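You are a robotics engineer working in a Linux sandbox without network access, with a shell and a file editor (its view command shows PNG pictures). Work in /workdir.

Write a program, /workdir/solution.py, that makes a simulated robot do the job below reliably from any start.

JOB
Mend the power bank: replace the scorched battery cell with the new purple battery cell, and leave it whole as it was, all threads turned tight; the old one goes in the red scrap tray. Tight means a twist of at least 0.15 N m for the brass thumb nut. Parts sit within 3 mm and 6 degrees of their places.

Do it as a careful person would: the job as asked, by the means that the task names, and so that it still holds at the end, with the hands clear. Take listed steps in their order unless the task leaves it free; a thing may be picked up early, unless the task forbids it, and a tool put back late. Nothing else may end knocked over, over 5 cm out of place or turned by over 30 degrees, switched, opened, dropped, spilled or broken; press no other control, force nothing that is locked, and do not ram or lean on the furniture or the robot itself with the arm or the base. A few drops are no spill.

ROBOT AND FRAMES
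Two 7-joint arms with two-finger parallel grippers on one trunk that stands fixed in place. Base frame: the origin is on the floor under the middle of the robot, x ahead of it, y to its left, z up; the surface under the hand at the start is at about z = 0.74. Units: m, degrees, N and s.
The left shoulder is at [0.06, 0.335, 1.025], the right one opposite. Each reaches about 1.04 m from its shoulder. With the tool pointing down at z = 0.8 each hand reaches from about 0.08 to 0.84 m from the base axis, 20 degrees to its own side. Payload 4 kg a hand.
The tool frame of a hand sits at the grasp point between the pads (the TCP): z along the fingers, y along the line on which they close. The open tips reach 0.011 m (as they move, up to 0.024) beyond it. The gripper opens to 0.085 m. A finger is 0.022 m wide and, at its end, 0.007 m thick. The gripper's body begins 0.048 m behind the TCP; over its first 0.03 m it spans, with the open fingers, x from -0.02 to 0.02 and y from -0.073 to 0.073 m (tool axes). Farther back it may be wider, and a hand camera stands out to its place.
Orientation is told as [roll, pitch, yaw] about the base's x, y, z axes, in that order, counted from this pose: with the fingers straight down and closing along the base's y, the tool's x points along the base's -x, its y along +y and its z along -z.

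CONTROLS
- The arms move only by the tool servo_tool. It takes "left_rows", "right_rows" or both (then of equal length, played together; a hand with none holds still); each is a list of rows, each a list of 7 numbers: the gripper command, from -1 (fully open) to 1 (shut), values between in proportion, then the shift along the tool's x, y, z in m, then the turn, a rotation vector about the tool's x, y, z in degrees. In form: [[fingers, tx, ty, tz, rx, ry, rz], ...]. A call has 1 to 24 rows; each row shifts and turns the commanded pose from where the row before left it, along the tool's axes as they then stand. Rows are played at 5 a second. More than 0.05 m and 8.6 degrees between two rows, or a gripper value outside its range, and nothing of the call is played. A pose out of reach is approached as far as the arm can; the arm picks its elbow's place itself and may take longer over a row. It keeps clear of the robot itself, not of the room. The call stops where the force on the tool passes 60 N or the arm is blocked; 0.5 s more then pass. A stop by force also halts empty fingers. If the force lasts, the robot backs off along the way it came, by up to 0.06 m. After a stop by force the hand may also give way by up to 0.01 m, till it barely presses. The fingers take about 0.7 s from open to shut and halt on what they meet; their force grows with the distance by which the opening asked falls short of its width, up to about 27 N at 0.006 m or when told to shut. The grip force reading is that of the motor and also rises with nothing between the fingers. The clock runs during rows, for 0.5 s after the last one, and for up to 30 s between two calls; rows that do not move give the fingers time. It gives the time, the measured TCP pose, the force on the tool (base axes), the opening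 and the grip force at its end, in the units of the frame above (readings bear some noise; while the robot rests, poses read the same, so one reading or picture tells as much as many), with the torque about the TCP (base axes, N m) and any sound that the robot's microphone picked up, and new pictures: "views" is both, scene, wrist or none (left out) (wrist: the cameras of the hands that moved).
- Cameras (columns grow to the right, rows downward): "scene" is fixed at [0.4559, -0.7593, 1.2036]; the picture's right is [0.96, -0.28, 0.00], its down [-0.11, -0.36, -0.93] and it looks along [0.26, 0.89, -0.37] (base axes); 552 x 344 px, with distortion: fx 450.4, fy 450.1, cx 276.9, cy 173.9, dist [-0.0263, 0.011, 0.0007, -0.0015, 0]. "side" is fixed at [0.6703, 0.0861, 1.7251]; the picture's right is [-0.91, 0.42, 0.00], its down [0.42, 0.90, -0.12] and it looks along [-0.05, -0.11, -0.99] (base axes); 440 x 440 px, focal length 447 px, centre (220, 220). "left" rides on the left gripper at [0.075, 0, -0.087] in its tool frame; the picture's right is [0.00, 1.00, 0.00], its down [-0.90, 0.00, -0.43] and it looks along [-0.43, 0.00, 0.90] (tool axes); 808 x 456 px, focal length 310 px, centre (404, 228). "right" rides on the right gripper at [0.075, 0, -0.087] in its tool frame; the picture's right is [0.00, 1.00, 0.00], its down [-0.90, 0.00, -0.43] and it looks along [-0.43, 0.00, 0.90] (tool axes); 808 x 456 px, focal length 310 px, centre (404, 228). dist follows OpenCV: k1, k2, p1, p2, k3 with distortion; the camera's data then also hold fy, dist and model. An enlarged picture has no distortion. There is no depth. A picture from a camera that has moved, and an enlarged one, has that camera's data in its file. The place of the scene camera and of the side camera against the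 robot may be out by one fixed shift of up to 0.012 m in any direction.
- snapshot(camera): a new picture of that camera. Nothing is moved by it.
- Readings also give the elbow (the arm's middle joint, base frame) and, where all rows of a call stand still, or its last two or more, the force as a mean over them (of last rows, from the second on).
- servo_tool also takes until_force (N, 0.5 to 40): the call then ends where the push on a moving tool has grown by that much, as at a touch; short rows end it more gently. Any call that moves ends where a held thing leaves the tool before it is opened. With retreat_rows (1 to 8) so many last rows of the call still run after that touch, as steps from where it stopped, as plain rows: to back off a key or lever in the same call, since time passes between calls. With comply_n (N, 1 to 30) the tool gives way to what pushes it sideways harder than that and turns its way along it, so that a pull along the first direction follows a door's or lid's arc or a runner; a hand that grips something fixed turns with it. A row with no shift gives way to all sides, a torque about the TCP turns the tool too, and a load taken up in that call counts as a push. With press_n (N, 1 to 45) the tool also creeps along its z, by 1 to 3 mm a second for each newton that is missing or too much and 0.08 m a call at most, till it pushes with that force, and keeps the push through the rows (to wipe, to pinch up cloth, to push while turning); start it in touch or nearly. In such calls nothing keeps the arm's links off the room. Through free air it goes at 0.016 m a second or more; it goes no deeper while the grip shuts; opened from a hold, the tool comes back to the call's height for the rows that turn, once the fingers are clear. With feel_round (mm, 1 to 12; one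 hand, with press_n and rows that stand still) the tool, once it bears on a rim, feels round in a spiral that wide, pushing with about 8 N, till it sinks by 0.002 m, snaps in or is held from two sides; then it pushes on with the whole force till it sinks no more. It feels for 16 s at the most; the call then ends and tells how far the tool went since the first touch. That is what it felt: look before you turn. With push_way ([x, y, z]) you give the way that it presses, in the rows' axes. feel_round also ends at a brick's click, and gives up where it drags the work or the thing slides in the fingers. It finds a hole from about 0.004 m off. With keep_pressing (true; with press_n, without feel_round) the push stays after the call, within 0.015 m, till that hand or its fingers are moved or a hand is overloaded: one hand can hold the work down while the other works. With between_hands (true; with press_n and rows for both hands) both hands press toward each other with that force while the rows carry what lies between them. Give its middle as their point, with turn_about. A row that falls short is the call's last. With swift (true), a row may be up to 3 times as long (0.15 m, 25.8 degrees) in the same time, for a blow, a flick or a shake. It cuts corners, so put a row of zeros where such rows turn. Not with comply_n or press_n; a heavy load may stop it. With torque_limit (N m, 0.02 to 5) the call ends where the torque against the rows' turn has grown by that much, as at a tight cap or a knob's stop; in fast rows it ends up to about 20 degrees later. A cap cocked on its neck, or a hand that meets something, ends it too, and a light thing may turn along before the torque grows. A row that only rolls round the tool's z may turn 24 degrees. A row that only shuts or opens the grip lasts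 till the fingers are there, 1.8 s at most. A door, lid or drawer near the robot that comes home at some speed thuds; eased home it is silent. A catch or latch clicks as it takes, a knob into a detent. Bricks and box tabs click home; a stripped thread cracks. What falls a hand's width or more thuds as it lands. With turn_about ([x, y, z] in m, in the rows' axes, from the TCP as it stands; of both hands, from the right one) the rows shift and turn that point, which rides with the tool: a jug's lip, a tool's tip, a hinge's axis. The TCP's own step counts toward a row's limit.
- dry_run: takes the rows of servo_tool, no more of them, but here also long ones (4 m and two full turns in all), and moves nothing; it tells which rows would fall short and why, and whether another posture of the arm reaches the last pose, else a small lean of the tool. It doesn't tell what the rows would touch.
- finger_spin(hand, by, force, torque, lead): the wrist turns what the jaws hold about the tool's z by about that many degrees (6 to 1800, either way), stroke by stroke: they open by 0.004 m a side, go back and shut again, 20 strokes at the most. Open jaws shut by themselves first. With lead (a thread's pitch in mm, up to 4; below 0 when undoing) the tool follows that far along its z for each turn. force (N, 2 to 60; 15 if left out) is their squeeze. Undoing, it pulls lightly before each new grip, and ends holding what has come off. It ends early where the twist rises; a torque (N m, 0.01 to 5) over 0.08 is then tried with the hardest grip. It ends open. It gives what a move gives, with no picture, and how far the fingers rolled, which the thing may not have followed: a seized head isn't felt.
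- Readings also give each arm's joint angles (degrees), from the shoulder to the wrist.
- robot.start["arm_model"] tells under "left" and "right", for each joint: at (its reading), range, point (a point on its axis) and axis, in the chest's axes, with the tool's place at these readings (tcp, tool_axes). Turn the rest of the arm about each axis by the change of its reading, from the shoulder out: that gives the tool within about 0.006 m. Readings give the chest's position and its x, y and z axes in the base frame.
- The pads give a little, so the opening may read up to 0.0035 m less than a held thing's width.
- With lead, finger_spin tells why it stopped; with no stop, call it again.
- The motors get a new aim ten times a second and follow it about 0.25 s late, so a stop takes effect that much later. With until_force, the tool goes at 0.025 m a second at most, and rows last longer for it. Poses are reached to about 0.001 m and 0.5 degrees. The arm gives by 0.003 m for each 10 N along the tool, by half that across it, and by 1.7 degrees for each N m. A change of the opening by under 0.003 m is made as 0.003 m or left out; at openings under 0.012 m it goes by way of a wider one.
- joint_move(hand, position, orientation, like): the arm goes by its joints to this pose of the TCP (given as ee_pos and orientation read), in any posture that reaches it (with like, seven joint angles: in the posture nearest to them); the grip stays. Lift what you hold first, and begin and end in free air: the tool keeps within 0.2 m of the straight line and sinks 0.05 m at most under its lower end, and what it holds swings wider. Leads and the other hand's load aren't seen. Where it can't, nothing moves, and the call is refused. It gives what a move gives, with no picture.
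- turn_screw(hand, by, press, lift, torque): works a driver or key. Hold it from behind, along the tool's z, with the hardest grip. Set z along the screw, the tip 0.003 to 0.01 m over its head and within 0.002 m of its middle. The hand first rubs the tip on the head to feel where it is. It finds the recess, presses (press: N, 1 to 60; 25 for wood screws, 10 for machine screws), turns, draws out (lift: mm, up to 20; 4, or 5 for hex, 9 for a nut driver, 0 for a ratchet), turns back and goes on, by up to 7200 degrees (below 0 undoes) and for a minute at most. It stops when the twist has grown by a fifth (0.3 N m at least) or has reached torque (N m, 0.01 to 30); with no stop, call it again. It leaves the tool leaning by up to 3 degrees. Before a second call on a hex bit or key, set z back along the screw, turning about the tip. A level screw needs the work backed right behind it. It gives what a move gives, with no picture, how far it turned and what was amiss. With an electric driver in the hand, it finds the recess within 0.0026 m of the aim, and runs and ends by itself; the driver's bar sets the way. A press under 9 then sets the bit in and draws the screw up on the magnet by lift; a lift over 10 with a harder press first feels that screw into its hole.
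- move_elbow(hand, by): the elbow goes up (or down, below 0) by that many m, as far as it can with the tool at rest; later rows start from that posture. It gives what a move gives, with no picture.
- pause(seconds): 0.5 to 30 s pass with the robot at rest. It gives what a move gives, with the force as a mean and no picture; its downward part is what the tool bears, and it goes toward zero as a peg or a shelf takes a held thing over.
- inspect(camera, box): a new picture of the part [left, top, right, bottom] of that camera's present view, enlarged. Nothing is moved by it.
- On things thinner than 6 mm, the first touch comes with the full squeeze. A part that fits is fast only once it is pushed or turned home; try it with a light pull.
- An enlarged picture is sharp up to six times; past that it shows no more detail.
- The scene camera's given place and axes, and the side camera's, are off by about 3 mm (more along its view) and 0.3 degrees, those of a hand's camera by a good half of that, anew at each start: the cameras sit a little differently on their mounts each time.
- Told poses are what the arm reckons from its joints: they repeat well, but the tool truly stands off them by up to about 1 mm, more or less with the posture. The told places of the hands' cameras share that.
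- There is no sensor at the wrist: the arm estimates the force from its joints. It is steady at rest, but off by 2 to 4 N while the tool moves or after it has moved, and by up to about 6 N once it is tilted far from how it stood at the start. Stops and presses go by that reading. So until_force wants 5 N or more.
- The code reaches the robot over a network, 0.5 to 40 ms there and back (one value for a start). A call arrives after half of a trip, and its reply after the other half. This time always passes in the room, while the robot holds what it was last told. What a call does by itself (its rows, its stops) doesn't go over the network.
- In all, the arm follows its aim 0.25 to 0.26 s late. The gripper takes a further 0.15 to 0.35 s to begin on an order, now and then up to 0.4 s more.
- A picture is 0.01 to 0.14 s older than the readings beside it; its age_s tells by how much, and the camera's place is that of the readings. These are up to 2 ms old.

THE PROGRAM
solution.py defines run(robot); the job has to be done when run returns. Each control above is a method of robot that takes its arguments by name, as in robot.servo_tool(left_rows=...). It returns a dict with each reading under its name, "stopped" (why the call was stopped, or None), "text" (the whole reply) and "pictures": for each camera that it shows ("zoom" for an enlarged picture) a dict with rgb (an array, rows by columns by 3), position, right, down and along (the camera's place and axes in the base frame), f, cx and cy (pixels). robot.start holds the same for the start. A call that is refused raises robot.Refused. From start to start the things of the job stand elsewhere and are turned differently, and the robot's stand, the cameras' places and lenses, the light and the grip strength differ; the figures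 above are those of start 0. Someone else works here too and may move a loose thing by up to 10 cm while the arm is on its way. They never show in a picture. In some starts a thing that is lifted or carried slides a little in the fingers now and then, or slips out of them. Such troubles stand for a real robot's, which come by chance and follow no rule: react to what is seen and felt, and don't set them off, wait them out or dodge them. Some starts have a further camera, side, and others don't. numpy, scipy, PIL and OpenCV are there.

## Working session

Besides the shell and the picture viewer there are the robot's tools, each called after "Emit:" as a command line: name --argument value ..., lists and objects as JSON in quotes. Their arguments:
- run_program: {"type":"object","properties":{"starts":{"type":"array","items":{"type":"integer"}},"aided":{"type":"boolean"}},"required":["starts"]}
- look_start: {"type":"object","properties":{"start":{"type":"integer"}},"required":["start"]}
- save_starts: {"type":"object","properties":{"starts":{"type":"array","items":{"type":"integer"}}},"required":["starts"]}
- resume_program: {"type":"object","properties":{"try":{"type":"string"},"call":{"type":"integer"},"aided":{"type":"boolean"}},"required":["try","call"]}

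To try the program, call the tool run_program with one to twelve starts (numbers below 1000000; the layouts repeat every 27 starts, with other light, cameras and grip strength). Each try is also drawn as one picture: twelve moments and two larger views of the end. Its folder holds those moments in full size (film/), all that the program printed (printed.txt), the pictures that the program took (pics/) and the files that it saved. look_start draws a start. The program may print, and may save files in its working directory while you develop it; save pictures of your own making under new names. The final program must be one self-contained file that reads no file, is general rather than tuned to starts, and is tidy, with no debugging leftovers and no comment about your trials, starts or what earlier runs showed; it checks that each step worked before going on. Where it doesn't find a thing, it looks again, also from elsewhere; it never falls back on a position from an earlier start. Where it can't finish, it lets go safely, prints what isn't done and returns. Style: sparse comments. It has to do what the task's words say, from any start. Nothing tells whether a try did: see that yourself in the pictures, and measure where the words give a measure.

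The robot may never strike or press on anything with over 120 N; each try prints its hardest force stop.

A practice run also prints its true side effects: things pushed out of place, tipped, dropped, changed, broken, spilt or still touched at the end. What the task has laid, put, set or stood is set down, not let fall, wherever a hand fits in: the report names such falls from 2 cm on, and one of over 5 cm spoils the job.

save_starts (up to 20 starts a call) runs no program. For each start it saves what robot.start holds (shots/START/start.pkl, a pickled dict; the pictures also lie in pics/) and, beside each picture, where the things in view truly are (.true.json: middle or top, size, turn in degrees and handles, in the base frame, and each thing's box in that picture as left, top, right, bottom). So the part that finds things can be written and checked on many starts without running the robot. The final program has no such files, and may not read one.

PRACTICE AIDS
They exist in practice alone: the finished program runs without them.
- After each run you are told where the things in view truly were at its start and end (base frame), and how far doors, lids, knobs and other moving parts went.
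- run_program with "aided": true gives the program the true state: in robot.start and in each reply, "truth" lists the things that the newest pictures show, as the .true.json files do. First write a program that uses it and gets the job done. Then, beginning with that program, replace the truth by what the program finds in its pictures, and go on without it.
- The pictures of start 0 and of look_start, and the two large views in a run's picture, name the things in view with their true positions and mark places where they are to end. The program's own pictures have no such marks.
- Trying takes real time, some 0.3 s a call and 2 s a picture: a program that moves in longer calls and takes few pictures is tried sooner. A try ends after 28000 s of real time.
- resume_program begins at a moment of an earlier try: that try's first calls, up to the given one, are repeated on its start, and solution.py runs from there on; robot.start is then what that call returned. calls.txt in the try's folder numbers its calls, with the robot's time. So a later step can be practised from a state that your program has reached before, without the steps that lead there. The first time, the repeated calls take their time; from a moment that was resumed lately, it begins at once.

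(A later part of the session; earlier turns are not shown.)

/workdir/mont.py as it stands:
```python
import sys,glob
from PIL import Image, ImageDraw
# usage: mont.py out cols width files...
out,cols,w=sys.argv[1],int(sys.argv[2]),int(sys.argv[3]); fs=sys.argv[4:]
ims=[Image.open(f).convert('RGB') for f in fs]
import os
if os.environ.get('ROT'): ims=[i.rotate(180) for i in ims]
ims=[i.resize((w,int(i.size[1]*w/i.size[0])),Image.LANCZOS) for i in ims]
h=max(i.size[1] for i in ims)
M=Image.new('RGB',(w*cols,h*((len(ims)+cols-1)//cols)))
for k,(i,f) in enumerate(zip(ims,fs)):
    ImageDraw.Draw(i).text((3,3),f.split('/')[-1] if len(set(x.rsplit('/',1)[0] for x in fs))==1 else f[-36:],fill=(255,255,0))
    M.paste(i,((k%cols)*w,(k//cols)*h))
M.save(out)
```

View /workdir/start0/pics/000_side.png

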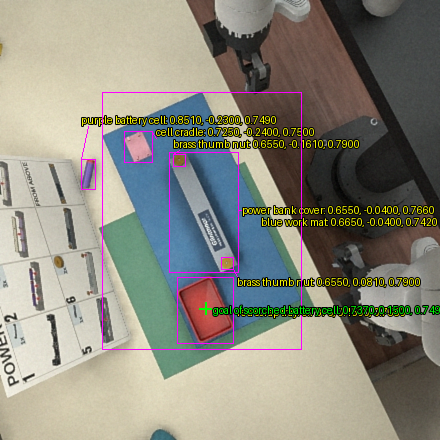

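```bash
cd /workdir && ls runs runs/009_start0 runs/009_start0/pics | head -120; cat runs/009_start0/log.txt | cut -c1-220 | head -120; cat summ.py; python3 summ.py | cut -c1-260
```

```text
runs:
003_start0
004_start0
005_start0
006_start0
007_start0
008_start1
008_start2
008_start3
008_start4
008_start5
008_start6
009_start0
010_start0
010_start13
010_start8
010_start9

runs/009_start0:
calls.txt
film
film.png
log.txt
pics
printed.txt
solution.py

runs/009_start0/pics:
039_right.json
039_right.png
040_zoom.json
040_zoom.png
054_right.json
054_right.png
055_zoom.json
055_zoom.png
056_zoom.json
056_zoom.png
063_right.json
063_right.png
064_zoom.json
064_zoom.png
070_right.json
070_right.png
071_zoom.json
071_zoom.png
072_zoom.json
072_zoom.png
074_right.json
074_right.png
075_zoom.json
075_zoom.png
077_right.json
077_right.png
081_right.json
081_right.png
083_right.json
083_right.png
088_right.json
088_right.png
089_zoom.json
089_zoom.png
093_right.json
093_right.png
094_zoom.json
094_zoom.png
095_zoom.json
095_zoom.png
096_zoom.json
096_zoom.png
099_right.json
099_right.png
107_right.json
107_right.png
115_right.json
115_right.png
116_zoom.json
116_zoom.png
117_zoom.json
117_zoom.png
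120_right.json
120_right.png
121_zoom.json
121_zoom.png
122_zoom.json
122_zoom.png
125_right.json
125_right.png
126_zoom.json
126_zoom.png
127_zoom.json
127_zoom.png
128_zoom.json
128_zoom.png
132_right.json
132_right.png
133_zoom.json
133_zoom.png
snap stud [ 0.0748 -0.0008 -0.0863] [-0.4311  0.0014  0.9024] [ 0.0006  1.     -0.0012]
cover 464.0 [ 0.651  -0.0428  0.7844] [0.2, 0.0, -89.1] F [1.3 0.3 0.1] T [0.18, 0.21, -0.01] gap 0.0399 26.8  
down 469.6 [ 0.5601 -0.0429  0.7798] [0.0, -0.1, -89.1] F [-0.7  1.   1.5] T [-0.06, -0.2, 0.0] gap 0.0399 26.7 stopped in row 1 (right hand): the force on the tool changed by as much as was asked; the  
snap board [ 0.0756 -0.0001 -0.0868] [-0.4304 -0.0014  0.9026] [-0.0002  1.0001  0.0014]
touch board 478.5 [ 0.6517 -0.0417  0.7986] [0.0, 0.1, 1.2] F [-1.   0.6  1.8] T [-0.06, -0.08, 0.05] gap 0.0352 0.2 stopped in row 1 (right hand): the force on the tool changed by as much as was asked; the  
up 479.4 [ 0.6516 -0.0414  0.7998] [0.1, 0.1, 1.2] F [-0.8 -0.3  0.6] T [0.17, -0.1, 0.02] gap 0.0352 0.1  
grip board 480.5 [ 0.6516 -0.0415  0.7999] [0.1, 0.1, 1.2] F [-0.9 -0.8  1. ] T [0.23, -0.11, 0.01] gap 0.026 26.5  
lift 482.0 [ 0.6512 -0.0416  0.8298] [0.1, 0.1, 1.2] F [ 1.  -0.2 -0.9] T [0.04, 0.22, -0.08] gap 0.026 26.9  
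snap board held [ 0.0756 -0.0004 -0.0866] [-0.431  -0.0013  0.9024] [0.0002 1.     0.0015]
    cell retainer [0.652, -0.042, 0.771] -89.0 0 [0.768, 0.774]
    charge board [0.652, -0.042, 0.807] -89.0 0 [0.804, 0.81]
down 485.6 [ 0.719  -0.0414  0.7713] [0.0, 0.1, 1.2] F [-0.3 -0.4  0.8] T [0.16, 0.07, 0.15] gap 0.026 27.0 stopped in row 1 (right hand): the force on the tool changed by as much as was asked; the  
snap board on mat [ 0.0754 -0.0002 -0.0866] [-0.43   -0.0008  0.9029] [-0.0001  1.      0.0007]
    charge board [0.719, -0.042, 0.748] -89.0 0 [0.745, 0.751]
snap retainer [ 0.0757 -0.     -0.0864] [-0.4308 -0.0011  0.9024] [-0.0003  1.      0.0011]
snap retainer [ 0.0743 -0.0005 -0.0868] [-0.4305  0.      0.9026] [-0.001   1.     -0.0006]
at 495.0 [ 0.6516 -0.0428  0.7903] [0.1, -0.1, -88.9] F [ 0.4 -0.4  0. ] T [0.21, -0.08, 0.03] gap 0.0348 0.0  
grip ret 496.1 [ 0.6517 -0.0428  0.7904] [0.1, -0.1, -88.9] F [ 0.4 -0.5  0.1] T [0.2, -0.08, 0.03] gap 0.024 27.4  
lift 497.6 [ 0.6517 -0.0423  0.8306] [0.1, -0.1, -88.9] F [0.1 0.7 0.4] T [-0.05, 0.0, -0.18] gap 0.024 26.9  
snap ret held [ 0.0746 -0.0004 -0.0867] [-0.4309  0.0002  0.9025] [-0.0003  1.     -0.0004]
    cell retainer [0.652, -0.041, 0.811] -89.0 0 [0.808, 0.814]
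    purple battery cell [0.65, 0.029, 0.758] -89.0 0 [0.749, 0.767]
    purple battery cell [0.851, -0.23, 0.749] -125.0 80 [0.739, 0.76]
    scorched battery cell [0.651, -0.042, 0.758] -89.0 0 [0.749, 0.767]
    cell cradle [0.725, -0.24, 0.75] -90.0 0 [0.745, 0.756]
snap ret held side [ 0.0748 -0.0005 -0.0863] [-0.4303  0.0004  0.9027] [-0.0007  1.     -0.001 ]
down 501.3 [ 0.6059 -0.0424  0.7691] [0.1, -0.1, -88.9] F [-0.5 -0.5  0.3] T [0.19, -0.06, 0.01] gap 0.024 27.0 stopped in row 1 (right hand): the force on the tool changed by as much as was asked; the  
snap ret on mat [ 0.0749 -0.0001 -0.0864] [-0.4318  0.      0.902 ] [-0.0004  1.     -0.0004]
    cell retainer [0.606, -0.041, 0.748] -89.0 0 [0.745, 0.751]
snap cells [ 0.0755 -0.0003 -0.0866] [-0.4301 -0.0002  0.9028] [0.0005 1.     0.0004]
snap cells [ 0.0747 -0.0006 -0.0865] [-0.4306  0.0012  0.9025] [-0.      1.     -0.0014]
at 513.8 [ 0.6507 -0.0421  0.7762] [-0.1, 0.0, -89.0] F [-0.5  0.6  0.6] T [0.25, -0.11, 0.16] gap 0.0304 0.0  
grip cell 515.1 [ 0.651  -0.0421  0.7765] [-0.1, 0.0, -89.0] F [-1.   0.9  0.4] T [0.19, -0.19, 0.14] gap 0.018 26.6  
lift 516.0 [ 0.651  -0.0423  0.777 ] [-0.1, 0.0, -89.0] F [-1.4  1.4 -2.1] T [0.12, -0.23, 0.14] gap 0.018 26.6  
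lift 517.0 [ 0.6511 -0.042   0.781 ] [-0.1, 0.0, -89.0] F [-0.3  0.9 -3.1] T [0.17, -0.05, -0.07] gap 0.018 27.5  
lift 517.9 [ 0.6511 -0.0423  0.7872] [-0.1, 0.0, -89.0] F [-0.4 -0.3 -3.2] T [0.24, -0.03, -0.19] gap 0.018 26.8  
lift 518.8 [ 0.6511 -0.0424  0.7902] [-0.1, 0.0, -89.0] F [ 0.2 -0.5 -3.9] T [0.31, -0.07, -0.15] gap 0.018 26.6  
snap cell held [ 0.0747 -0.0005 -0.0866] [-0.432  -0.0004  0.9019] [0.     1.     0.0004]
    cell retainer [0.606, -0.041, 0.748] -89.0 0 [0.745, 0.751]
    power bank cover [0.553, -0.043, 0.76] -89.0 8 [0.74, 0.78]
    purple battery cell [0.65, 0.029, 0.812] -89.0 0 [0.803, 0.822]
    purple battery cell [0.851, -0.23, 0.749] -125.0 80 [0.739, 0.76]
    purple battery cell [0.653, -0.113, 0.812] -89.0 0 [0.803, 0.821]
    scorched battery cell [0.651, -0.042, 0.812] -89.0 0 [0.803, 0.822]
    power bank [0.651, -0.042, 0.824] -89.0 0 [0.799, 0.848]
    cell cradle [0.725, -0.24, 0.75] -90.0 0 [0.745, 0.756]
    power bank leaflet [0.986, -0.075, 0.873] -95.0 0 [0.74, 1.005]
down 524.7 [ 0.6887 -0.1505  0.782 ] [-0.1, -0.1, -89.0] F [-0.6 -0.7 -1.4] T [0.21, -0.01, -0.04] gap 0.018 26.7 stopped in row 1 (right hand): the force on the tool changed by as much as was asked; the  
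snap empty [ 0.0755 -0.0003 -0.0865] [-0.4308 -0.0008  0.9025] [-0.0005  1.      0.0007]
snap empty top [ 0.0754 -0.0006 -0.0864] [-0.4305 -0.0007  0.9026] [0.0002 1.     0.0007]
snap empty side [ 0.0758 -0.0002 -0.087 ] [-0.4313 -0.0016  0.9022] [-0.0003  1.      0.0017]
snap cover end [ 0.0752 -0.0009 -0.0863] [-0.4318  0.0008  0.902 ] [ 0.0002  1.     -0.0008]
import json,glob,pickle
for s in range(27):
    seen={}
    for f in sorted(glob.glob(f'shots/{s}/pics/*.true.json')):
        for t in json.load(open(f))['things']:
            seen[(t['name'],tuple(t.get('centre',t.get('top'))))]=t
    d=pickle.load(open(f'shots/{s}/start.pkl','rb'))
    print('==',s,list(d['pictures']),d['left_ee_pos'],d['right_ee_pos'],d['chest position'])
    for k in sorted(seen):
        t=seen[k]
        if 'inside' in k[0] or 'cover' in k[0]: continue
        print('   ',k[0][:14],k[1],t['size'],t['yaw'],t.get('tilt'))
== 0 ['scene', 'right', 'left', 'side'] [0.5039, 0.2024, 1.0499] [0.5059, -0.1991, 1.047] [-0.0001, -0.0, 1.0248]
    blue work mat (0.665, -0.04, 0.742) [0.52, 0.25, 0.005] -90.0 0
    brass thumb nu (0.655, -0.161, 0.79) [0.025, 0.024, 0.013] -90.0 0
    brass thumb nu (0.655, 0.081, 0.79) [0.025, 0.024, 0.013] -90.0 0
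    cell cradle (0.725, -0.24, 0.75) [0.06, 0.044, 0.011] -90.0 0
    power bank (0.655, -0.04, 0.77) [0.268, 0.04, 0.049] -90.0 0
    purple battery (0.851, -0.23, 0.749) [0.064, 0.018, 0.018] -125.0 80
    red scrap tray (0.737, 0.15, 0.758) [0.12, 0.08, 0.026] -90.0 0
== 1 ['scene', 'right', 'left', 'side'] [0.4896, 0.2362, 1.0584] [0.4462, -0.1126, 1.035] [0.0, 0.0, 1.0247]
    blue work mat (0.715, 0.06, 0.742) [0.52, 0.25, 0.005] -90.0 0
    brass thumb nu (0.705, -0.061, 0.79) [0.025, 0.024, 0.013] -90.0 0
    brass thumb nu (0.705, 0.181, 0.79) [0.025, 0.024, 0.013] -90.0 0
    cell cradle (0.775, -0.14, 0.75) [0.06, 0.044, 0.011] -90.0 0
    power bank (0.705, 0.06, 0.77) [0.268, 0.04, 0.049] -90.0 0
    purple battery (0.834, -0.025, 0.754) [0.064, 0.018, 0.018] 144.0 0
    red scrap tray (0.725, 0.275, 0.758) [0.12, 0.08, 0.026] -77.0 0
== 2 ['scene', 'right', 'left', 'side'] [0.4516, 0.3016, 1.0968] [0.3726, -0.0543, 1.0358] [-0.0001, -0.0002, 1.0247]
    blue work mat (0.615, 0.11, 0.742) [0.52, 0.25, 0.005] -90.0 0
    brass thumb nu (0.605, -0.011, 0.79) [0.025, 0.024, 0.013] -90.0 0
    brass thumb nu (0.605, 0.231, 0.79) [0.025, 0.024, 0.013] -90.0 0
    cell cradle (0.675, -0.09, 0.75) [0.06, 0.044, 0.011] -90.0 0
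    power bank (0.605, 0.11, 0.77) [0.268, 0.04, 0.049] -90.0 0
    purple battery (0.68, 0.021, 0.754) [0.064, 0.018, 0.018] 147.0 0
    red scrap tray (0.703, 0.202, 0.758) [0.12, 0.08, 0.026] 68.0 0
== 3 ['scene', 'right', 'left', 'side'] [0.5222, 0.3464, 0.9924] [0.4289, -0.1653, 1.0613] [0.0001, -0.0001, 1.0249]
    blue work mat (0.665, 0.06, 0.742) [0.52, 0.25, 0.005] -90.0 0
    brass thumb nu (0.655, -0.061, 0.79) [0.025, 0.024, 0.013] -90.0 0
    brass thumb nu (0.655, 0.181, 0.79) [0.025, 0.024, 0.013] -90.0 0
    cell cradle (0.725, -0.14, 0.75) [0.06, 0.044, 0.011] -90.0 0
    power bank (0.655, 0.06, 0.77) [0.268, 0.04, 0.049] -90.0 0
    purple battery (0.649, -0.165, 0.754) [0.064, 0.018, 0.018] -12.0 0
    red scrap tray (0.642, 0.269, 0.758) [0.12, 0.08, 0.026] 179.0 0
== 4 ['scene', 'right', 'left', 'side'] [0.4953, 0.2246, 1.05] [0.4848, -0.2461, 1.0315] [-0.0, -0.0001, 1.0249]
    blue work mat (0.665, -0.04, 0.742) [0.52, 0.25, 0.005] -90.0 0
    brass thumb nu (0.655, -0.161, 0.79) [0.025, 0.024, 0.013] -90.0 0
    brass thumb nu (0.655, 0.081, 0.79) [0.025, 0.024, 0.013] -90.0 0
    cell cradle (0.725, -0.24, 0.75) [0.06, 0.044, 0.011] -90.0 0
    power bank (0.655, -0.04, 0.77) [0.268, 0.04, 0.049] -90.0 0
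    purple battery (0.786, -0.152, 0.754) [0.064, 0.018, 0.018] 77.0 0
    red scrap tray (0.737, 0.15, 0.758) [0.12, 0.08, 0.026] -90.0 0
== 5 ['scene', 'right', 'left', 'side'] [0.4734, 0.2668, 1.0703] [0.5177, -0.1645, 0.9994] [-0.0, 0.0, 1.0248]
    blue work mat (0.665, 0.01, 0.742) [0.52, 0.25, 0.005] -90.0 0
    brass thumb nu (0.655, -0.111, 0.79) [0.025, 0.024, 0.013] -90.0 0
    brass thumb nu (0.655, 0.131, 0.79) [0.025, 0.024, 0.013] -90.0 0
    cell cradle (0.725, -0.19, 0.75) [0.06, 0.044, 0.011] -90.0 0
    power bank (0.655, 0.01, 0.77) [0.268, 0.04, 0.049] -90.0 0
    purple battery (0.653, -0.22, 0.754) [0.064, 0.018, 0.018] -97.0 0
    red scrap tray (0.737, 0.2, 0.758) [0.12, 0.08, 0.026] -90.0 0
== 6 ['scene', 'right', 'left', 'side'] [0.4742, 0.2658, 1.0777] [0.5179, -0.1653, 1.029] [0.0001, 0.0, 1.0248]
    blue work mat (0.615, 0.06, 0.742) [0.52, 0.25, 0.005] -90.0 0
    brass thumb nu (0.605, -0.061, 0.79) [0.025, 0.024, 0.013] -90.0 0
    brass thumb nu (0.605, 0.181, 0.79) [0.025, 0.024, 0.013] -90.0 0
    cell cradle (0.675, -0.14, 0.75) [0.06, 0.044, 0.011] -90.0 0
    power bank (0.605, 0.06, 0.77) [0.268, 0.04, 0.049] -90.0 0
    purple battery (0.612, -0.142, 0.754) [0.064, 0.018, 0.018] -92.0 0
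    red scrap tray (0.711, 0.136, 0.758) [0.12, 0.08, 0.026] 156.0 0
== 7 ['scene', 'right', 'left', 'side'] [0.5222, 0.1511, 0.9968] [0.4892, -0.237, 1.0552] [-0.0001, 0.0002, 1.0249]
    blue work mat (0.615, -0.04, 0.742) [0.52, 0.25, 0.005] -90.0 0
    brass thumb nu (0.605, -0.161, 0.79) [0.025, 0.024, 0.013] -90.0 0
    brass thumb nu (0.605, 0.081, 0.79) [0.025, 0.024, 0.013] -90.0 0
    cell cradle (0.675, -0.24, 0.75) [0.06, 0.044, 0.011] -90.0 0
    power bank (0.605, -0.04, 0.77) [0.268, 0.04, 0.049] -90.0 0
    purple battery (0.592, -0.199, 0.754) [0.064, 0.018, 0.018] 7.0 0
    red scrap tray (0.709, 0.073, 0.758) [0.12, 0.08, 0.026] -61.0 0
== 8 ['scene', 'right', 'left', 'side'] [0.5128, 0.1783, 1.0436] [0.4826, -0.2498, 1.0768] [-0.0, 0.0002, 1.0247]
    blue work mat (0.565, -0.09, 0.742) [0.52, 0.25, 0.005] -90.0 0
    brass thumb nu (0.555, -0.211, 0.79) [0.025, 0.024, 0.013] -90.0 0
    brass thumb nu (0.555, 0.031, 0.79) [0.025, 0.024, 0.013] -90.0 0
    cell cradle (0.625, -0.29, 0.75) [0.06, 0.044, 0.011] -90.0 0
    power bank (0.555, -0.09, 0.77) [0.268, 0.04, 0.049] -90.0 0
    purple battery (0.672, -0.317, 0.754) [0.064, 0.018, 0.018] -100.0 0
    red scrap tray (0.577, 0.117, 0.758) [0.12, 0.08, 0.026] -164.0 0
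== 9 ['scene', 'right', 'left', 'side'] [0.5178, 0.3908, 1.0221] [0.4659, -0.5768, 1.0531] [-0.0001, -0.0, 1.0248]
    blue work mat (0.615, 0.11, 0.742) [0.52, 0.25, 0.005] -90.0 0
    brass thumb nu (0.605, -0.011, 0.79) [0.025, 0.024, 0.013] -90.0 0
    brass thumb nu (0.605, 0.231, 0.79) [0.025, 0.024, 0.013] -90.0 0
    power bank (0.605, 0.11, 0.77) [0.268, 0.04, 0.049] -90.0 0
    purple battery (0.736, -0.033, 0.754) [0.064, 0.018, 0.018] -85.0 0
    red scrap tray (0.687, 0.3, 0.758) [0.12, 0.08, 0.026] -90.0 0
== 10 ['scene', 'right', 'left', 'side'] [0.448, 0.1008, 1.094] [0.5381, -0.3218, 0.9938] [0.0, 0.0001, 1.0246]
    blue work mat (0.665, -0.09, 0.742) [0.52, 0.25, 0.005] -90.0 0
    brass thumb nu (0.655, -0.211, 0.79) [0.025, 0.024, 0.013] -90.0 0
    brass thumb nu (0.655, 0.031, 0.79) [0.025, 0.024, 0.013] -90.0 0
    cell cradle (0.725, -0.29, 0.75) [0.06, 0.044, 0.011] -90.0 0
    power bank (0.655, -0.09, 0.77) [0.268, 0.04, 0.049] -90.0 0
    purple battery (0.761, -0.186, 0.754) [0.064, 0.018, 0.018] 46.0 0
    red scrap tray (0.739, 0.064, 0.758) [0.12, 0.08, 0.026] -78.0 0
== 11 ['scene', 'right', 'left', 'side'] [0.4592, 0.2913, 1.0772] [0.4959, -0.2228, 1.0576] [-0.0, 0.0, 1.0249]
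    brass thumb nu (0.655, -0.061, 0.79) [0.025, 0.024, 0.013] -90.0 0
    brass thumb nu (0.655, 0.181, 0.79) [0.025, 0.024, 0.013] -90.0 0
    cell cradle (0.725, -0.14, 0.75) [0.06, 0.044, 0.011] -90.0 0
    power bank (0.655, 0.06, 0.77) [0.268, 0.04, 0.049] -90.0 0
    purple battery (0.776, -0.154, 0.754) [0.064, 0.018, 0.018] -109.0 0
== 12 ['scene', 'right', 'left', 'side'] [0.4416, 0.3166, 1.0691] [0.5267, -0.1358, 1.0097] [0.0, -0.0001, 1.0247]
    blue work mat (0.665, 0.11, 0.742) [0.52, 0.25, 0.005] -90.0 0
    brass thumb nu (0.655, -0.011, 0.79) [0.025, 0.024, 0.013] -90.0 0
    brass thumb nu (0.655, 0.231, 0.79) [0.025, 0.024, 0.013] -90.0 0
    cell cradle (0.725, -0.09, 0.75) [0.06, 0.044, 0.011] -90.0 0
    power bank (0.655, 0.11, 0.77) [0.268, 0.04, 0.049] -90.0 0
    purple battery (0.664, -0.147, 0.754) [0.064, 0.018, 0.018] -56.0 105
== 13 ['scene', 'right', 'left', 'side'] [0.5094, 0.3833, 1.0085] [0.5316, -0.1135, 1.017] [-0.0001, -0.0001, 1.0247]
    blue work mat (0.665, 0.11, 0.742) [0.52, 0.25, 0.005] -90.0 0
    brass thumb nu (0.655, -0.011, 0.79) [0.025, 0.024, 0.013] -90.0 0
    brass thumb nu (0.655, 0.231, 0.79) [0.025, 0.024, 0.013] -90.0 0
    cell cradle (0.725, -0.09, 0.75) [0.06, 0.044, 0.011] -90.0 0
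    power bank (0.655, 0.11, 0.77) [0.268, 0.04, 0.049] -90.0 0
    purple battery (0.934, 0.031, 0.749) [0.064, 0.018, 0.018] 95.0 159
    red scrap tray (0.696, 0.317, 0.758) [0.12, 0.08, 0.026] -5.0 0
== 14 ['scene', 'right', 'left', 'side'] [0.4387, 0.1375, 1.0432] [0.4915, -0.2314, 1.0643] [0.0001, 0.0001, 1.025]
    blue work mat (0.565, -0.04, 0.742) [0.52, 0.25, 0.005] -90.0 0
    brass thumb nu (0.555, -0.161, 0.79) [0.025, 0.024, 0.013] -90.0 0
    brass thumb nu (0.555, 0.081, 0.79) [0.025, 0.024, 0.013] -90.0 0
    cell cradle (0.625, -0.24, 0.75) [0.06, 0.044, 0.011] -90.0 0
    power bank (0.555, -0.04, 0.77) [0.268, 0.04, 0.049] -90.0 0
    purple battery (0.686, -0.259, 0.754) [0.064, 0.018, 0.018] 60.0 0
    red scrap tray (0.549, 0.173, 0.758) [0.12, 0.08, 0.026] -156.0 0
== 15 ['scene', 'right', 'left', 'side'] [0.4573, 0.294, 1.0656] [0.4444, -0.1171, 1.0566] [-0.0002, 0.0002, 1.0248]
    blue work mat (0.615, 0.11, 0.742) [0.52, 0.25, 0.005] -90.0 0
    brass thumb nu (0.605, -0.011, 0.79) [0.025, 0.024, 0.013] -90.0 0
    brass thumb nu (0.605, 0.231, 0.79) [0.025, 0.024, 0.013] -90.0 0
    cell cradle (0.675, -0.09, 0.75) [0.06, 0.044, 0.011] -90.0 0
    power bank (0.605, 0.11, 0.77) [0.268, 0.04, 0.049] -90.0 0
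    purple battery (0.726, -0.106, 0.755) [0.064, 0.018, 0.018] 177.0 5
    red scrap tray (0.71, 0.181, 0.758) [0.12, 0.08, 0.026] -178.0 0
== 16 ['scene', 'right', 'left', 'side'] [0.4255, 0.1758, 1.0963] [0.4802, -0.2551, 1.0725] [-0.0, 0.0001, 1.0249]
    blue work mat (0.615, -0.09, 0.742) [0.52, 0.25, 0.005] -90.0 0
    brass thumb nu (0.605, -0.211, 0.79) [0.025, 0.024, 0.013] -90.0 0
    brass thumb nu (0.605, 0.031, 0.79) [0.025, 0.024, 0.013] -90.0 0
    cell cradle (0.675, -0.29, 0.75) [0.06, 0.044, 0.011] -90.0 0
    power bank (0.605, -0.09, 0.77) [0.268, 0.04, 0.049] -90.0 0
    purple battery (0.738, -0.186, 0.754) [0.064, 0.018, 0.018] 154.0 0
    red scrap tray (0.627, 0.121, 0.758) [0.12, 0.08, 0.026] 17.0 0
== 17 ['scene', 'right', 'left', 'side'] [0.4433, 0.1207, 1.0635] [0.4455, -0.311, 1.0861] [0.0001, 0.0001, 1.0247]
    blue work mat (0.615, -0.09, 0.742) [0.52, 0.25, 0.005] -90.0 0
    brass thumb nu (0.605, -0.211, 0.79) [0.025, 0.024, 0.013] -90.0 0
    brass thumb nu (0.605, 0.031, 0.79) [0.025, 0.024, 0.013] -90.0 0
    cell cradle (0.675, -0.29, 0.75) [0.06, 0.044, 0.011] -90.0 0
    power bank (0.605, -0.09, 0.77) [0.268, 0.04, 0.049] -90.0 0
    purple battery (0.732, -0.278, 0.754) [0.064, 0.018, 0.018] 26.0 45
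    red scrap tray (0.708, -0.05, 0.758) [0.12, 0.08, 0.026] 61.0 0
== 18 ['scene', 'right', 'left', 'side'] [0.4835, 0.2466, 1.0434] [0.4438, -0.1207, 1.0976] [0.0, 0.0001, 1.0248]
    blue work mat (0.565, 0.06, 0.742) [0.52, 0.25, 0.005] -90.0 0
    brass thumb nu (0.555, -0.061, 0.79) [0.025, 0.024, 0.013] -90.0 0
    brass thumb nu (0.555, 0.181, 0.79) [0.025, 0.024, 0.013] -90.0 0
    cell cradle (0.625, -0.14, 0.75) [0.06, 0.044, 0.011] -90.0 0
    power bank (0.555, 0.06, 0.77) [0.268, 0.04, 0.049] -90.0 0
    purple battery (0.625, -0.067, 0.754) [0.064, 0.018, 0.018] 33.0 0
    red scrap tray (0.637, 0.25, 0.758) [0.12, 0.08, 0.026] -90.0 0
== 19 ['scene', 'right', 'left', 'side'] [0.5205, 0.1577, 1.0273] [0.4917, -0.3536, 1.0159] [0.0001, -0.0001, 1.0249]
    blue work mat (0.665, -0.09, 0.742) [0.52, 0.25, 0.005] -90.0 0
    brass thumb nu (0.655, -0.211, 0.79) [0.025, 0.024, 0.013] -90.0 0
    brass thumb nu (0.655, 0.031, 0.79) [0.025, 0.024, 0.013] -90.0 0
    cell cradle (0.725, -0.29, 0.75) [0.06, 0.044, 0.011] -90.0 0
    power bank (0.655, -0.09, 0.77) [0.268, 0.04, 0.049] -90.0 0
    purple battery (0.696, -0.327, 0.754) [0.064, 0.018, 0.018] -16.0 0
    red scrap tray (0.761, 0.024, 0.758) [0.12, 0.08, 0.026] -122.0 0
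== 20 ['scene', 'right', 'left', 'side'] [0.4501, 0.3052, 1.0808] [0.4443, -0.119, 1.0885] [0.0, -0.0001, 1.0249]
    blue work mat (0.565, 0.11, 0.742) [0.52, 0.25, 0.005] -90.0 0
    brass thumb nu (0.555, -0.011, 0.79) [0.025, 0.024, 0.013] -90.0 0
    brass thumb nu (0.555, 0.231, 0.79) [0.025, 0.024, 0.013] -90.0 0
    cell cradle (0.625, -0.09, 0.75) [0.06, 0.044, 0.011] -90.0 0
    power bank (0.555, 0.11, 0.77) [0.268, 0.04, 0.049] -90.0 0
    purple battery (0.676, -0.101, 0.754) [0.064, 0.018, 0.018] 127.0 0
    red scrap tray (0.57, 0.312, 0.758) [0.12, 0.08, 0.026] 2.0 0
== 21 ['scene', 'right', 'left', 'side'] [0.4321, 0.1569, 1.0884] [0.493, -0.2293, 1.0625] [0.0002, -0.0, 1.0248]
    blue work mat (0.615, -0.04, 0.742) [0.52, 0.25, 0.005] -90.0 0
    brass thumb nu (0.605, -0.161, 0.79) [0.025, 0.024, 0.013] -90.0 0
    brass thumb nu (0.605, 0.081, 0.79) [0.025, 0.024, 0.013] -90.0 0
    cell cradle (0.675, -0.24, 0.75) [0.06, 0.044, 0.011] -90.0 0
    power bank (0.605, -0.04, 0.77) [0.268, 0.04, 0.049] -90.0 0
    purple battery (0.608, -0.24, 0.754) [0.064, 0.018, 0.018] -70.0 0
    red scrap tray (0.687, 0.15, 0.758) [0.12, 0.08, 0.026] -90.0 0
== 22 ['scene', 'right', 'left', 'side'] [0.4104, 0.207, 1.0904] [0.4873, -0.24, 1.0098] [0.0001, 0.0001, 1.0247]
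    blue work mat (0.665, -0.04, 0.742) [0.52, 0.25, 0.005] -90.0 0
    brass thumb nu (0.655, -0.161, 0.79) [0.025, 0.024, 0.013] -90.0 0
    brass thumb nu (0.655, 0.081, 0.79) [0.025, 0.024, 0.013] -90.0 0
    cell cradle (0.725, -0.24, 0.75) [0.06, 0.044, 0.011] -90.0 0
    power bank (0.655, -0.04, 0.77) [0.268, 0.04, 0.049] -90.0 0
    purple battery (0.837, -0.147, 0.749) [0.064, 0.018, 0.018] 78.0 0
== 23 ['scene', 'right', 'left', 'side'] [0.4721, 0.2695, 1.0437] [0.5311, -0.1151, 0.998] [0.0002, -0.0001, 1.0247]
    blue work mat (0.665, 0.06, 0.742) [0.52, 0.25, 0.005] -90.0 0
    brass thumb nu (0.655, -0.061, 0.79) [0.025, 0.024, 0.013] -90.0 0
    brass thumb nu (0.655, 0.181, 0.79) [0.025, 0.024, 0.013] -90.0 0
    cell cradle (0.725, -0.14, 0.75) [0.06, 0.044, 0.011] -90.0 0
    power bank (0.655, 0.06, 0.77) [0.268, 0.04, 0.049] -90.0 0
    purple battery (0.79, -0.18, 0.754) [0.064, 0.018, 0.018] 6.0 0
    red scrap tray (0.57, 0.181, 0.758) [0.12, 0.08, 0.026] 84.0 0
== 24 ['scene', 'right', 'left', 'side'] [0.5214, 0.1525, 1.0355] [0.4826, -0.25, 0.9903] [-0.0, -0.0, 1.0247]
    blue work mat (0.715, -0.04, 0.742) [0.52, 0.25, 0.005] -90.0 0
    brass thumb nu (0.705, -0.161, 0.79) [0.025, 0.024, 0.013] -90.0 0
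    brass thumb nu (0.705, 0.081, 0.79) [0.025, 0.024, 0.013] -90.0 0
    cell cradle (0.775, -0.24, 0.75) [0.06, 0.044, 0.011] -90.0 0
    power bank (0.705, -0.04, 0.77) [0.268, 0.04, 0.049] -90.0 0
    purple battery (0.693, -0.207, 0.754) [0.064, 0.018, 0.018] 161.0 0
    red scrap tray (0.711, 0.179, 0.758) [0.12, 0.08, 0.026] 52.0 0
== 25 ['scene', 'right', 'left', 'side'] [0.443, 0.1255, 1.0915] [0.4647, -0.2822, 1.0109] [-0.0, -0.0001, 1.0248]
    blue work mat (0.615, -0.09, 0.742) [0.52, 0.25, 0.005] -90.0 0
    brass thumb nu (0.605, -0.211, 0.79) [0.025, 0.024, 0.013] -90.0 0
    brass thumb nu (0.605, 0.031, 0.79) [0.025, 0.024, 0.013] -90.0 0
    cell cradle (0.675, -0.29, 0.75) [0.06, 0.044, 0.011] -90.0 0
    power bank (0.605, -0.09, 0.77) [0.268, 0.04, 0.049] -90.0 0
    purple battery (0.725, -0.237, 0.754) [0.064, 0.018, 0.018] -70.0 0
    red scrap tray (0.687, 0.1, 0.758) [0.12, 0.08, 0.026] -90.0 0
== 26 ['scene', 'right', 'left', 'side'] [0.4376, 0.1421, 1.0626] [0.4657, -0.2801, 1.0305] [0.0001, -0.0, 1.0247]
    blue work mat (0.565, -0.04, 0.742) [0.52, 0.25, 0.005] -90.0 0
    brass thumb nu (0.555, -0.161, 0.79) [0.025, 0.024, 0.013] -90.0 0
    brass thumb nu (0.555, 0.081, 0.79) [0.025, 0.024, 0.013] -90.0 0
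    cell cradle (0.625, -0.24, 0.75) [0.06, 0.044, 0.011] -90.0 0
    power bank (0.555, -0.04, 0.77) [0.268, 0.04, 0.049] -90.0 0
    purple battery (0.705, -0.258, 0.752) [0.064, 0.018, 0.018] 24.0 6
    red scrap tray (0.637, 0.15, 0.758) [0.12, 0.08, 0.026] -90.0 0
```

```bash
cd /workdir && P=runs/009_start0/pics; python3 mont.py /tmp/m.png 2 808 $P/054_right.png $P/055_zoom.png $P/074_right.png $P/075_zoom.png $P/093_right.png $P/094_zoom.png $P/120_right.png $P/133_zoom.png; cat runs/009_start0/calls.txt | cut -c1-150 | sed -n '1,40p'; cat runs/009_start0/solution.py | sed -n '/def run/,$p'
```

```text
1 2.2 s servo_tool
2 5.1 s servo_tool
3 6.6 s servo_tool
4 7.8 s servo_tool
5 83.0 s finger_spin
6 152.5 s finger_spin
7 219.5 s finger_spin
8 219.5 s snapshot
9 222.8 s servo_tool
10 224.1 s servo_tool
11 225.0 s servo_tool
12 226.3 s servo_tool
13 227.4 s servo_tool
14 228.8 s servo_tool
15 231.7 s servo_tool
16 232.4 s servo_tool
17 233.7 s servo_tool
18 306.0 s finger_spin
19 375.6 s finger_spin
20 445.1 s finger_spin
21 445.1 s snapshot
22 448.2 s servo_tool
23 451.0 s servo_tool
24 452.0 s servo_tool
25 453.2 s servo_tool
26 454.3 s servo_tool
27 455.8 s servo_tool
28 457.3 s servo_tool
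29 457.3 s snapshot
30 457.3 s inspect
31 458.2 s servo_tool
32 459.7 s servo_tool
33 461.2 s servo_tool
34 462.4 s servo_tool
35 464.0 s servo_tool
36 465.9 s servo_tool
37 467.2 s servo_tool
38 468.3 s servo_tool
39 469.6 s servo_tool
40 470.9 s servo_tool
def run(robot):
    R=Arm(robot,'right')
    bx,by=0.6515,-0.042
    R.go([0.653,-0.163,0.815],ori(0,0,-89));R.snap('stud');R.zoom([0.653,-0.163,0.79],6)
    R.go([0.653,-0.163,0.85])
    R.width(0.06)
    R.go([bx,by,0.85],ori(0,0,-89))
    R.go([bx,by,0.785],ori(0,0,-89))
    R.grip(1);R.pr('cover')
    R.go([bx,by,0.84],step=0.01)
    R.go([0.56,by,0.84])
    R.go([0.56,by,0.79])
    R.go([0.56,by,0.77],until_force=5);R.pr('down')
    R.width(0.06)
    R.go([0.56,by,0.84])
    R.width(0.035)
    R.go([bx,by,0.84],ori(0,0,1));R.snap('board');R.zoom([bx,by,0.776],2.5);R.zoom([bx,by+0.0355,0.776],6)
    R.go([bx,by,0.805])
    R.go([bx,by,0.79],until_force=5);R.pr('touch board')
    R.go(R.p+[0,0,0.0012]);R.pr('up')
    R.grip(1);R.pr('grip board')
    R.go([bx,by,0.83],step=0.01);R.pr('lift');truth(R.snap('board held'),'board','retainer');R.zoom([bx,by,0.805],2)
    R.go([0.72,by,0.83]);R.go([0.72,by,0.78]);R.go([0.72,by,0.76],until_force=5);R.pr('down')
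    R.width(0.035);R.go([0.72,by,0.82]);truth(R.snap('board on mat'),'board');R.zoom([0.72,by,0.747],2.5);R.zoom([0.72,by-0.0355,0.747],6)
    R.go([bx,by,0.82]);R.snap('retainer');R.zoom([bx,by+0.0355,0.776],6)
    R.go([bx,by,0.82],ori(0,0,-89));R.snap('retainer')
    R.go([bx,by,0.7905]);R.pr('at');R.grip(1);R.pr('grip ret')
    R.go([bx,by,0.83],step=0.01);R.pr('lift');truth(R.snap('ret held'),'retainer','cell')
    R.go([0.605,by,0.83]);R.snap('ret held side');R.go([0.605,by,0.78]);R.go([0.605,by,0.76],until_force=5);R.pr('down')
    R.width(0.035);R.go([0.605,by,0.82]);truth(R.snap('ret on mat'),'retainer');R.zoom([0.605,by+0.0355,0.751],6)
    R.grip(-1)
    R.go([bx,by,0.83],ori(0,0,1));R.snap('cells');R.zoom([bx,by,0.76],3);R.zoom([bx,by-0.08,0.76],3);R.zoom([bx,by+0.08,0.76],3)
    R.width(0.03)
    R.go([bx,by,0.82],ori(0,0,-89));R.snap('cells')
    R.go([bx,by,0.7765]);R.pr('at');R.grip(1);R.pr('grip cell')
    for z in (0.779,0.782,0.786,0.79): R.go([bx,by,z]);R.pr('lift')
    R.go([bx,by,0.83]);truth(R.snap('cell held'),'cell','power bank')
    R.go([0.69,-0.15,0.83]);R.go([0.69,-0.15,0.785]);R.go([0.69,-0.15,0.76],until_force=5);R.pr('down');R.width(0.03);R.go([0.69,-0.15,0.83]);R.grip(-1)
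    R.go([bx,by,0.82],ori(0,0,1));R.snap('empty');R.zoom([bx,by,0.76],3);R.zoom([bx,by-0.0355,0.77],6)
    R.go([bx+0.07,by,0.82],ori(0,0,1));R.snap('empty top');R.zoom([bx,by,0.76],3);R.zoom([bx,by-0.0355,0.77],6)
    R.go([bx,by+0.03,0.85],ori(0,0,1))
    R.go([bx,by+0.03,0.815],ori(0,-30,1));R.snap('empty side');R.zoom([bx,by,0.76],3);R.zoom([bx,by+0.0355,0.77],6);R.zoom([bx,by+0.121,0.79],6)
    R.go([bx,by,0.88],ori(0,0,1))
    R.go([0.56,0.03,0.86],ori(0,0,-89))
    R.go([0.56,0.05,0.82],ori(-30,0,0)@R0@ori(0,0,-89));R.snap('cover end');R.zoom([0.56,0.092,0.76],3)
```

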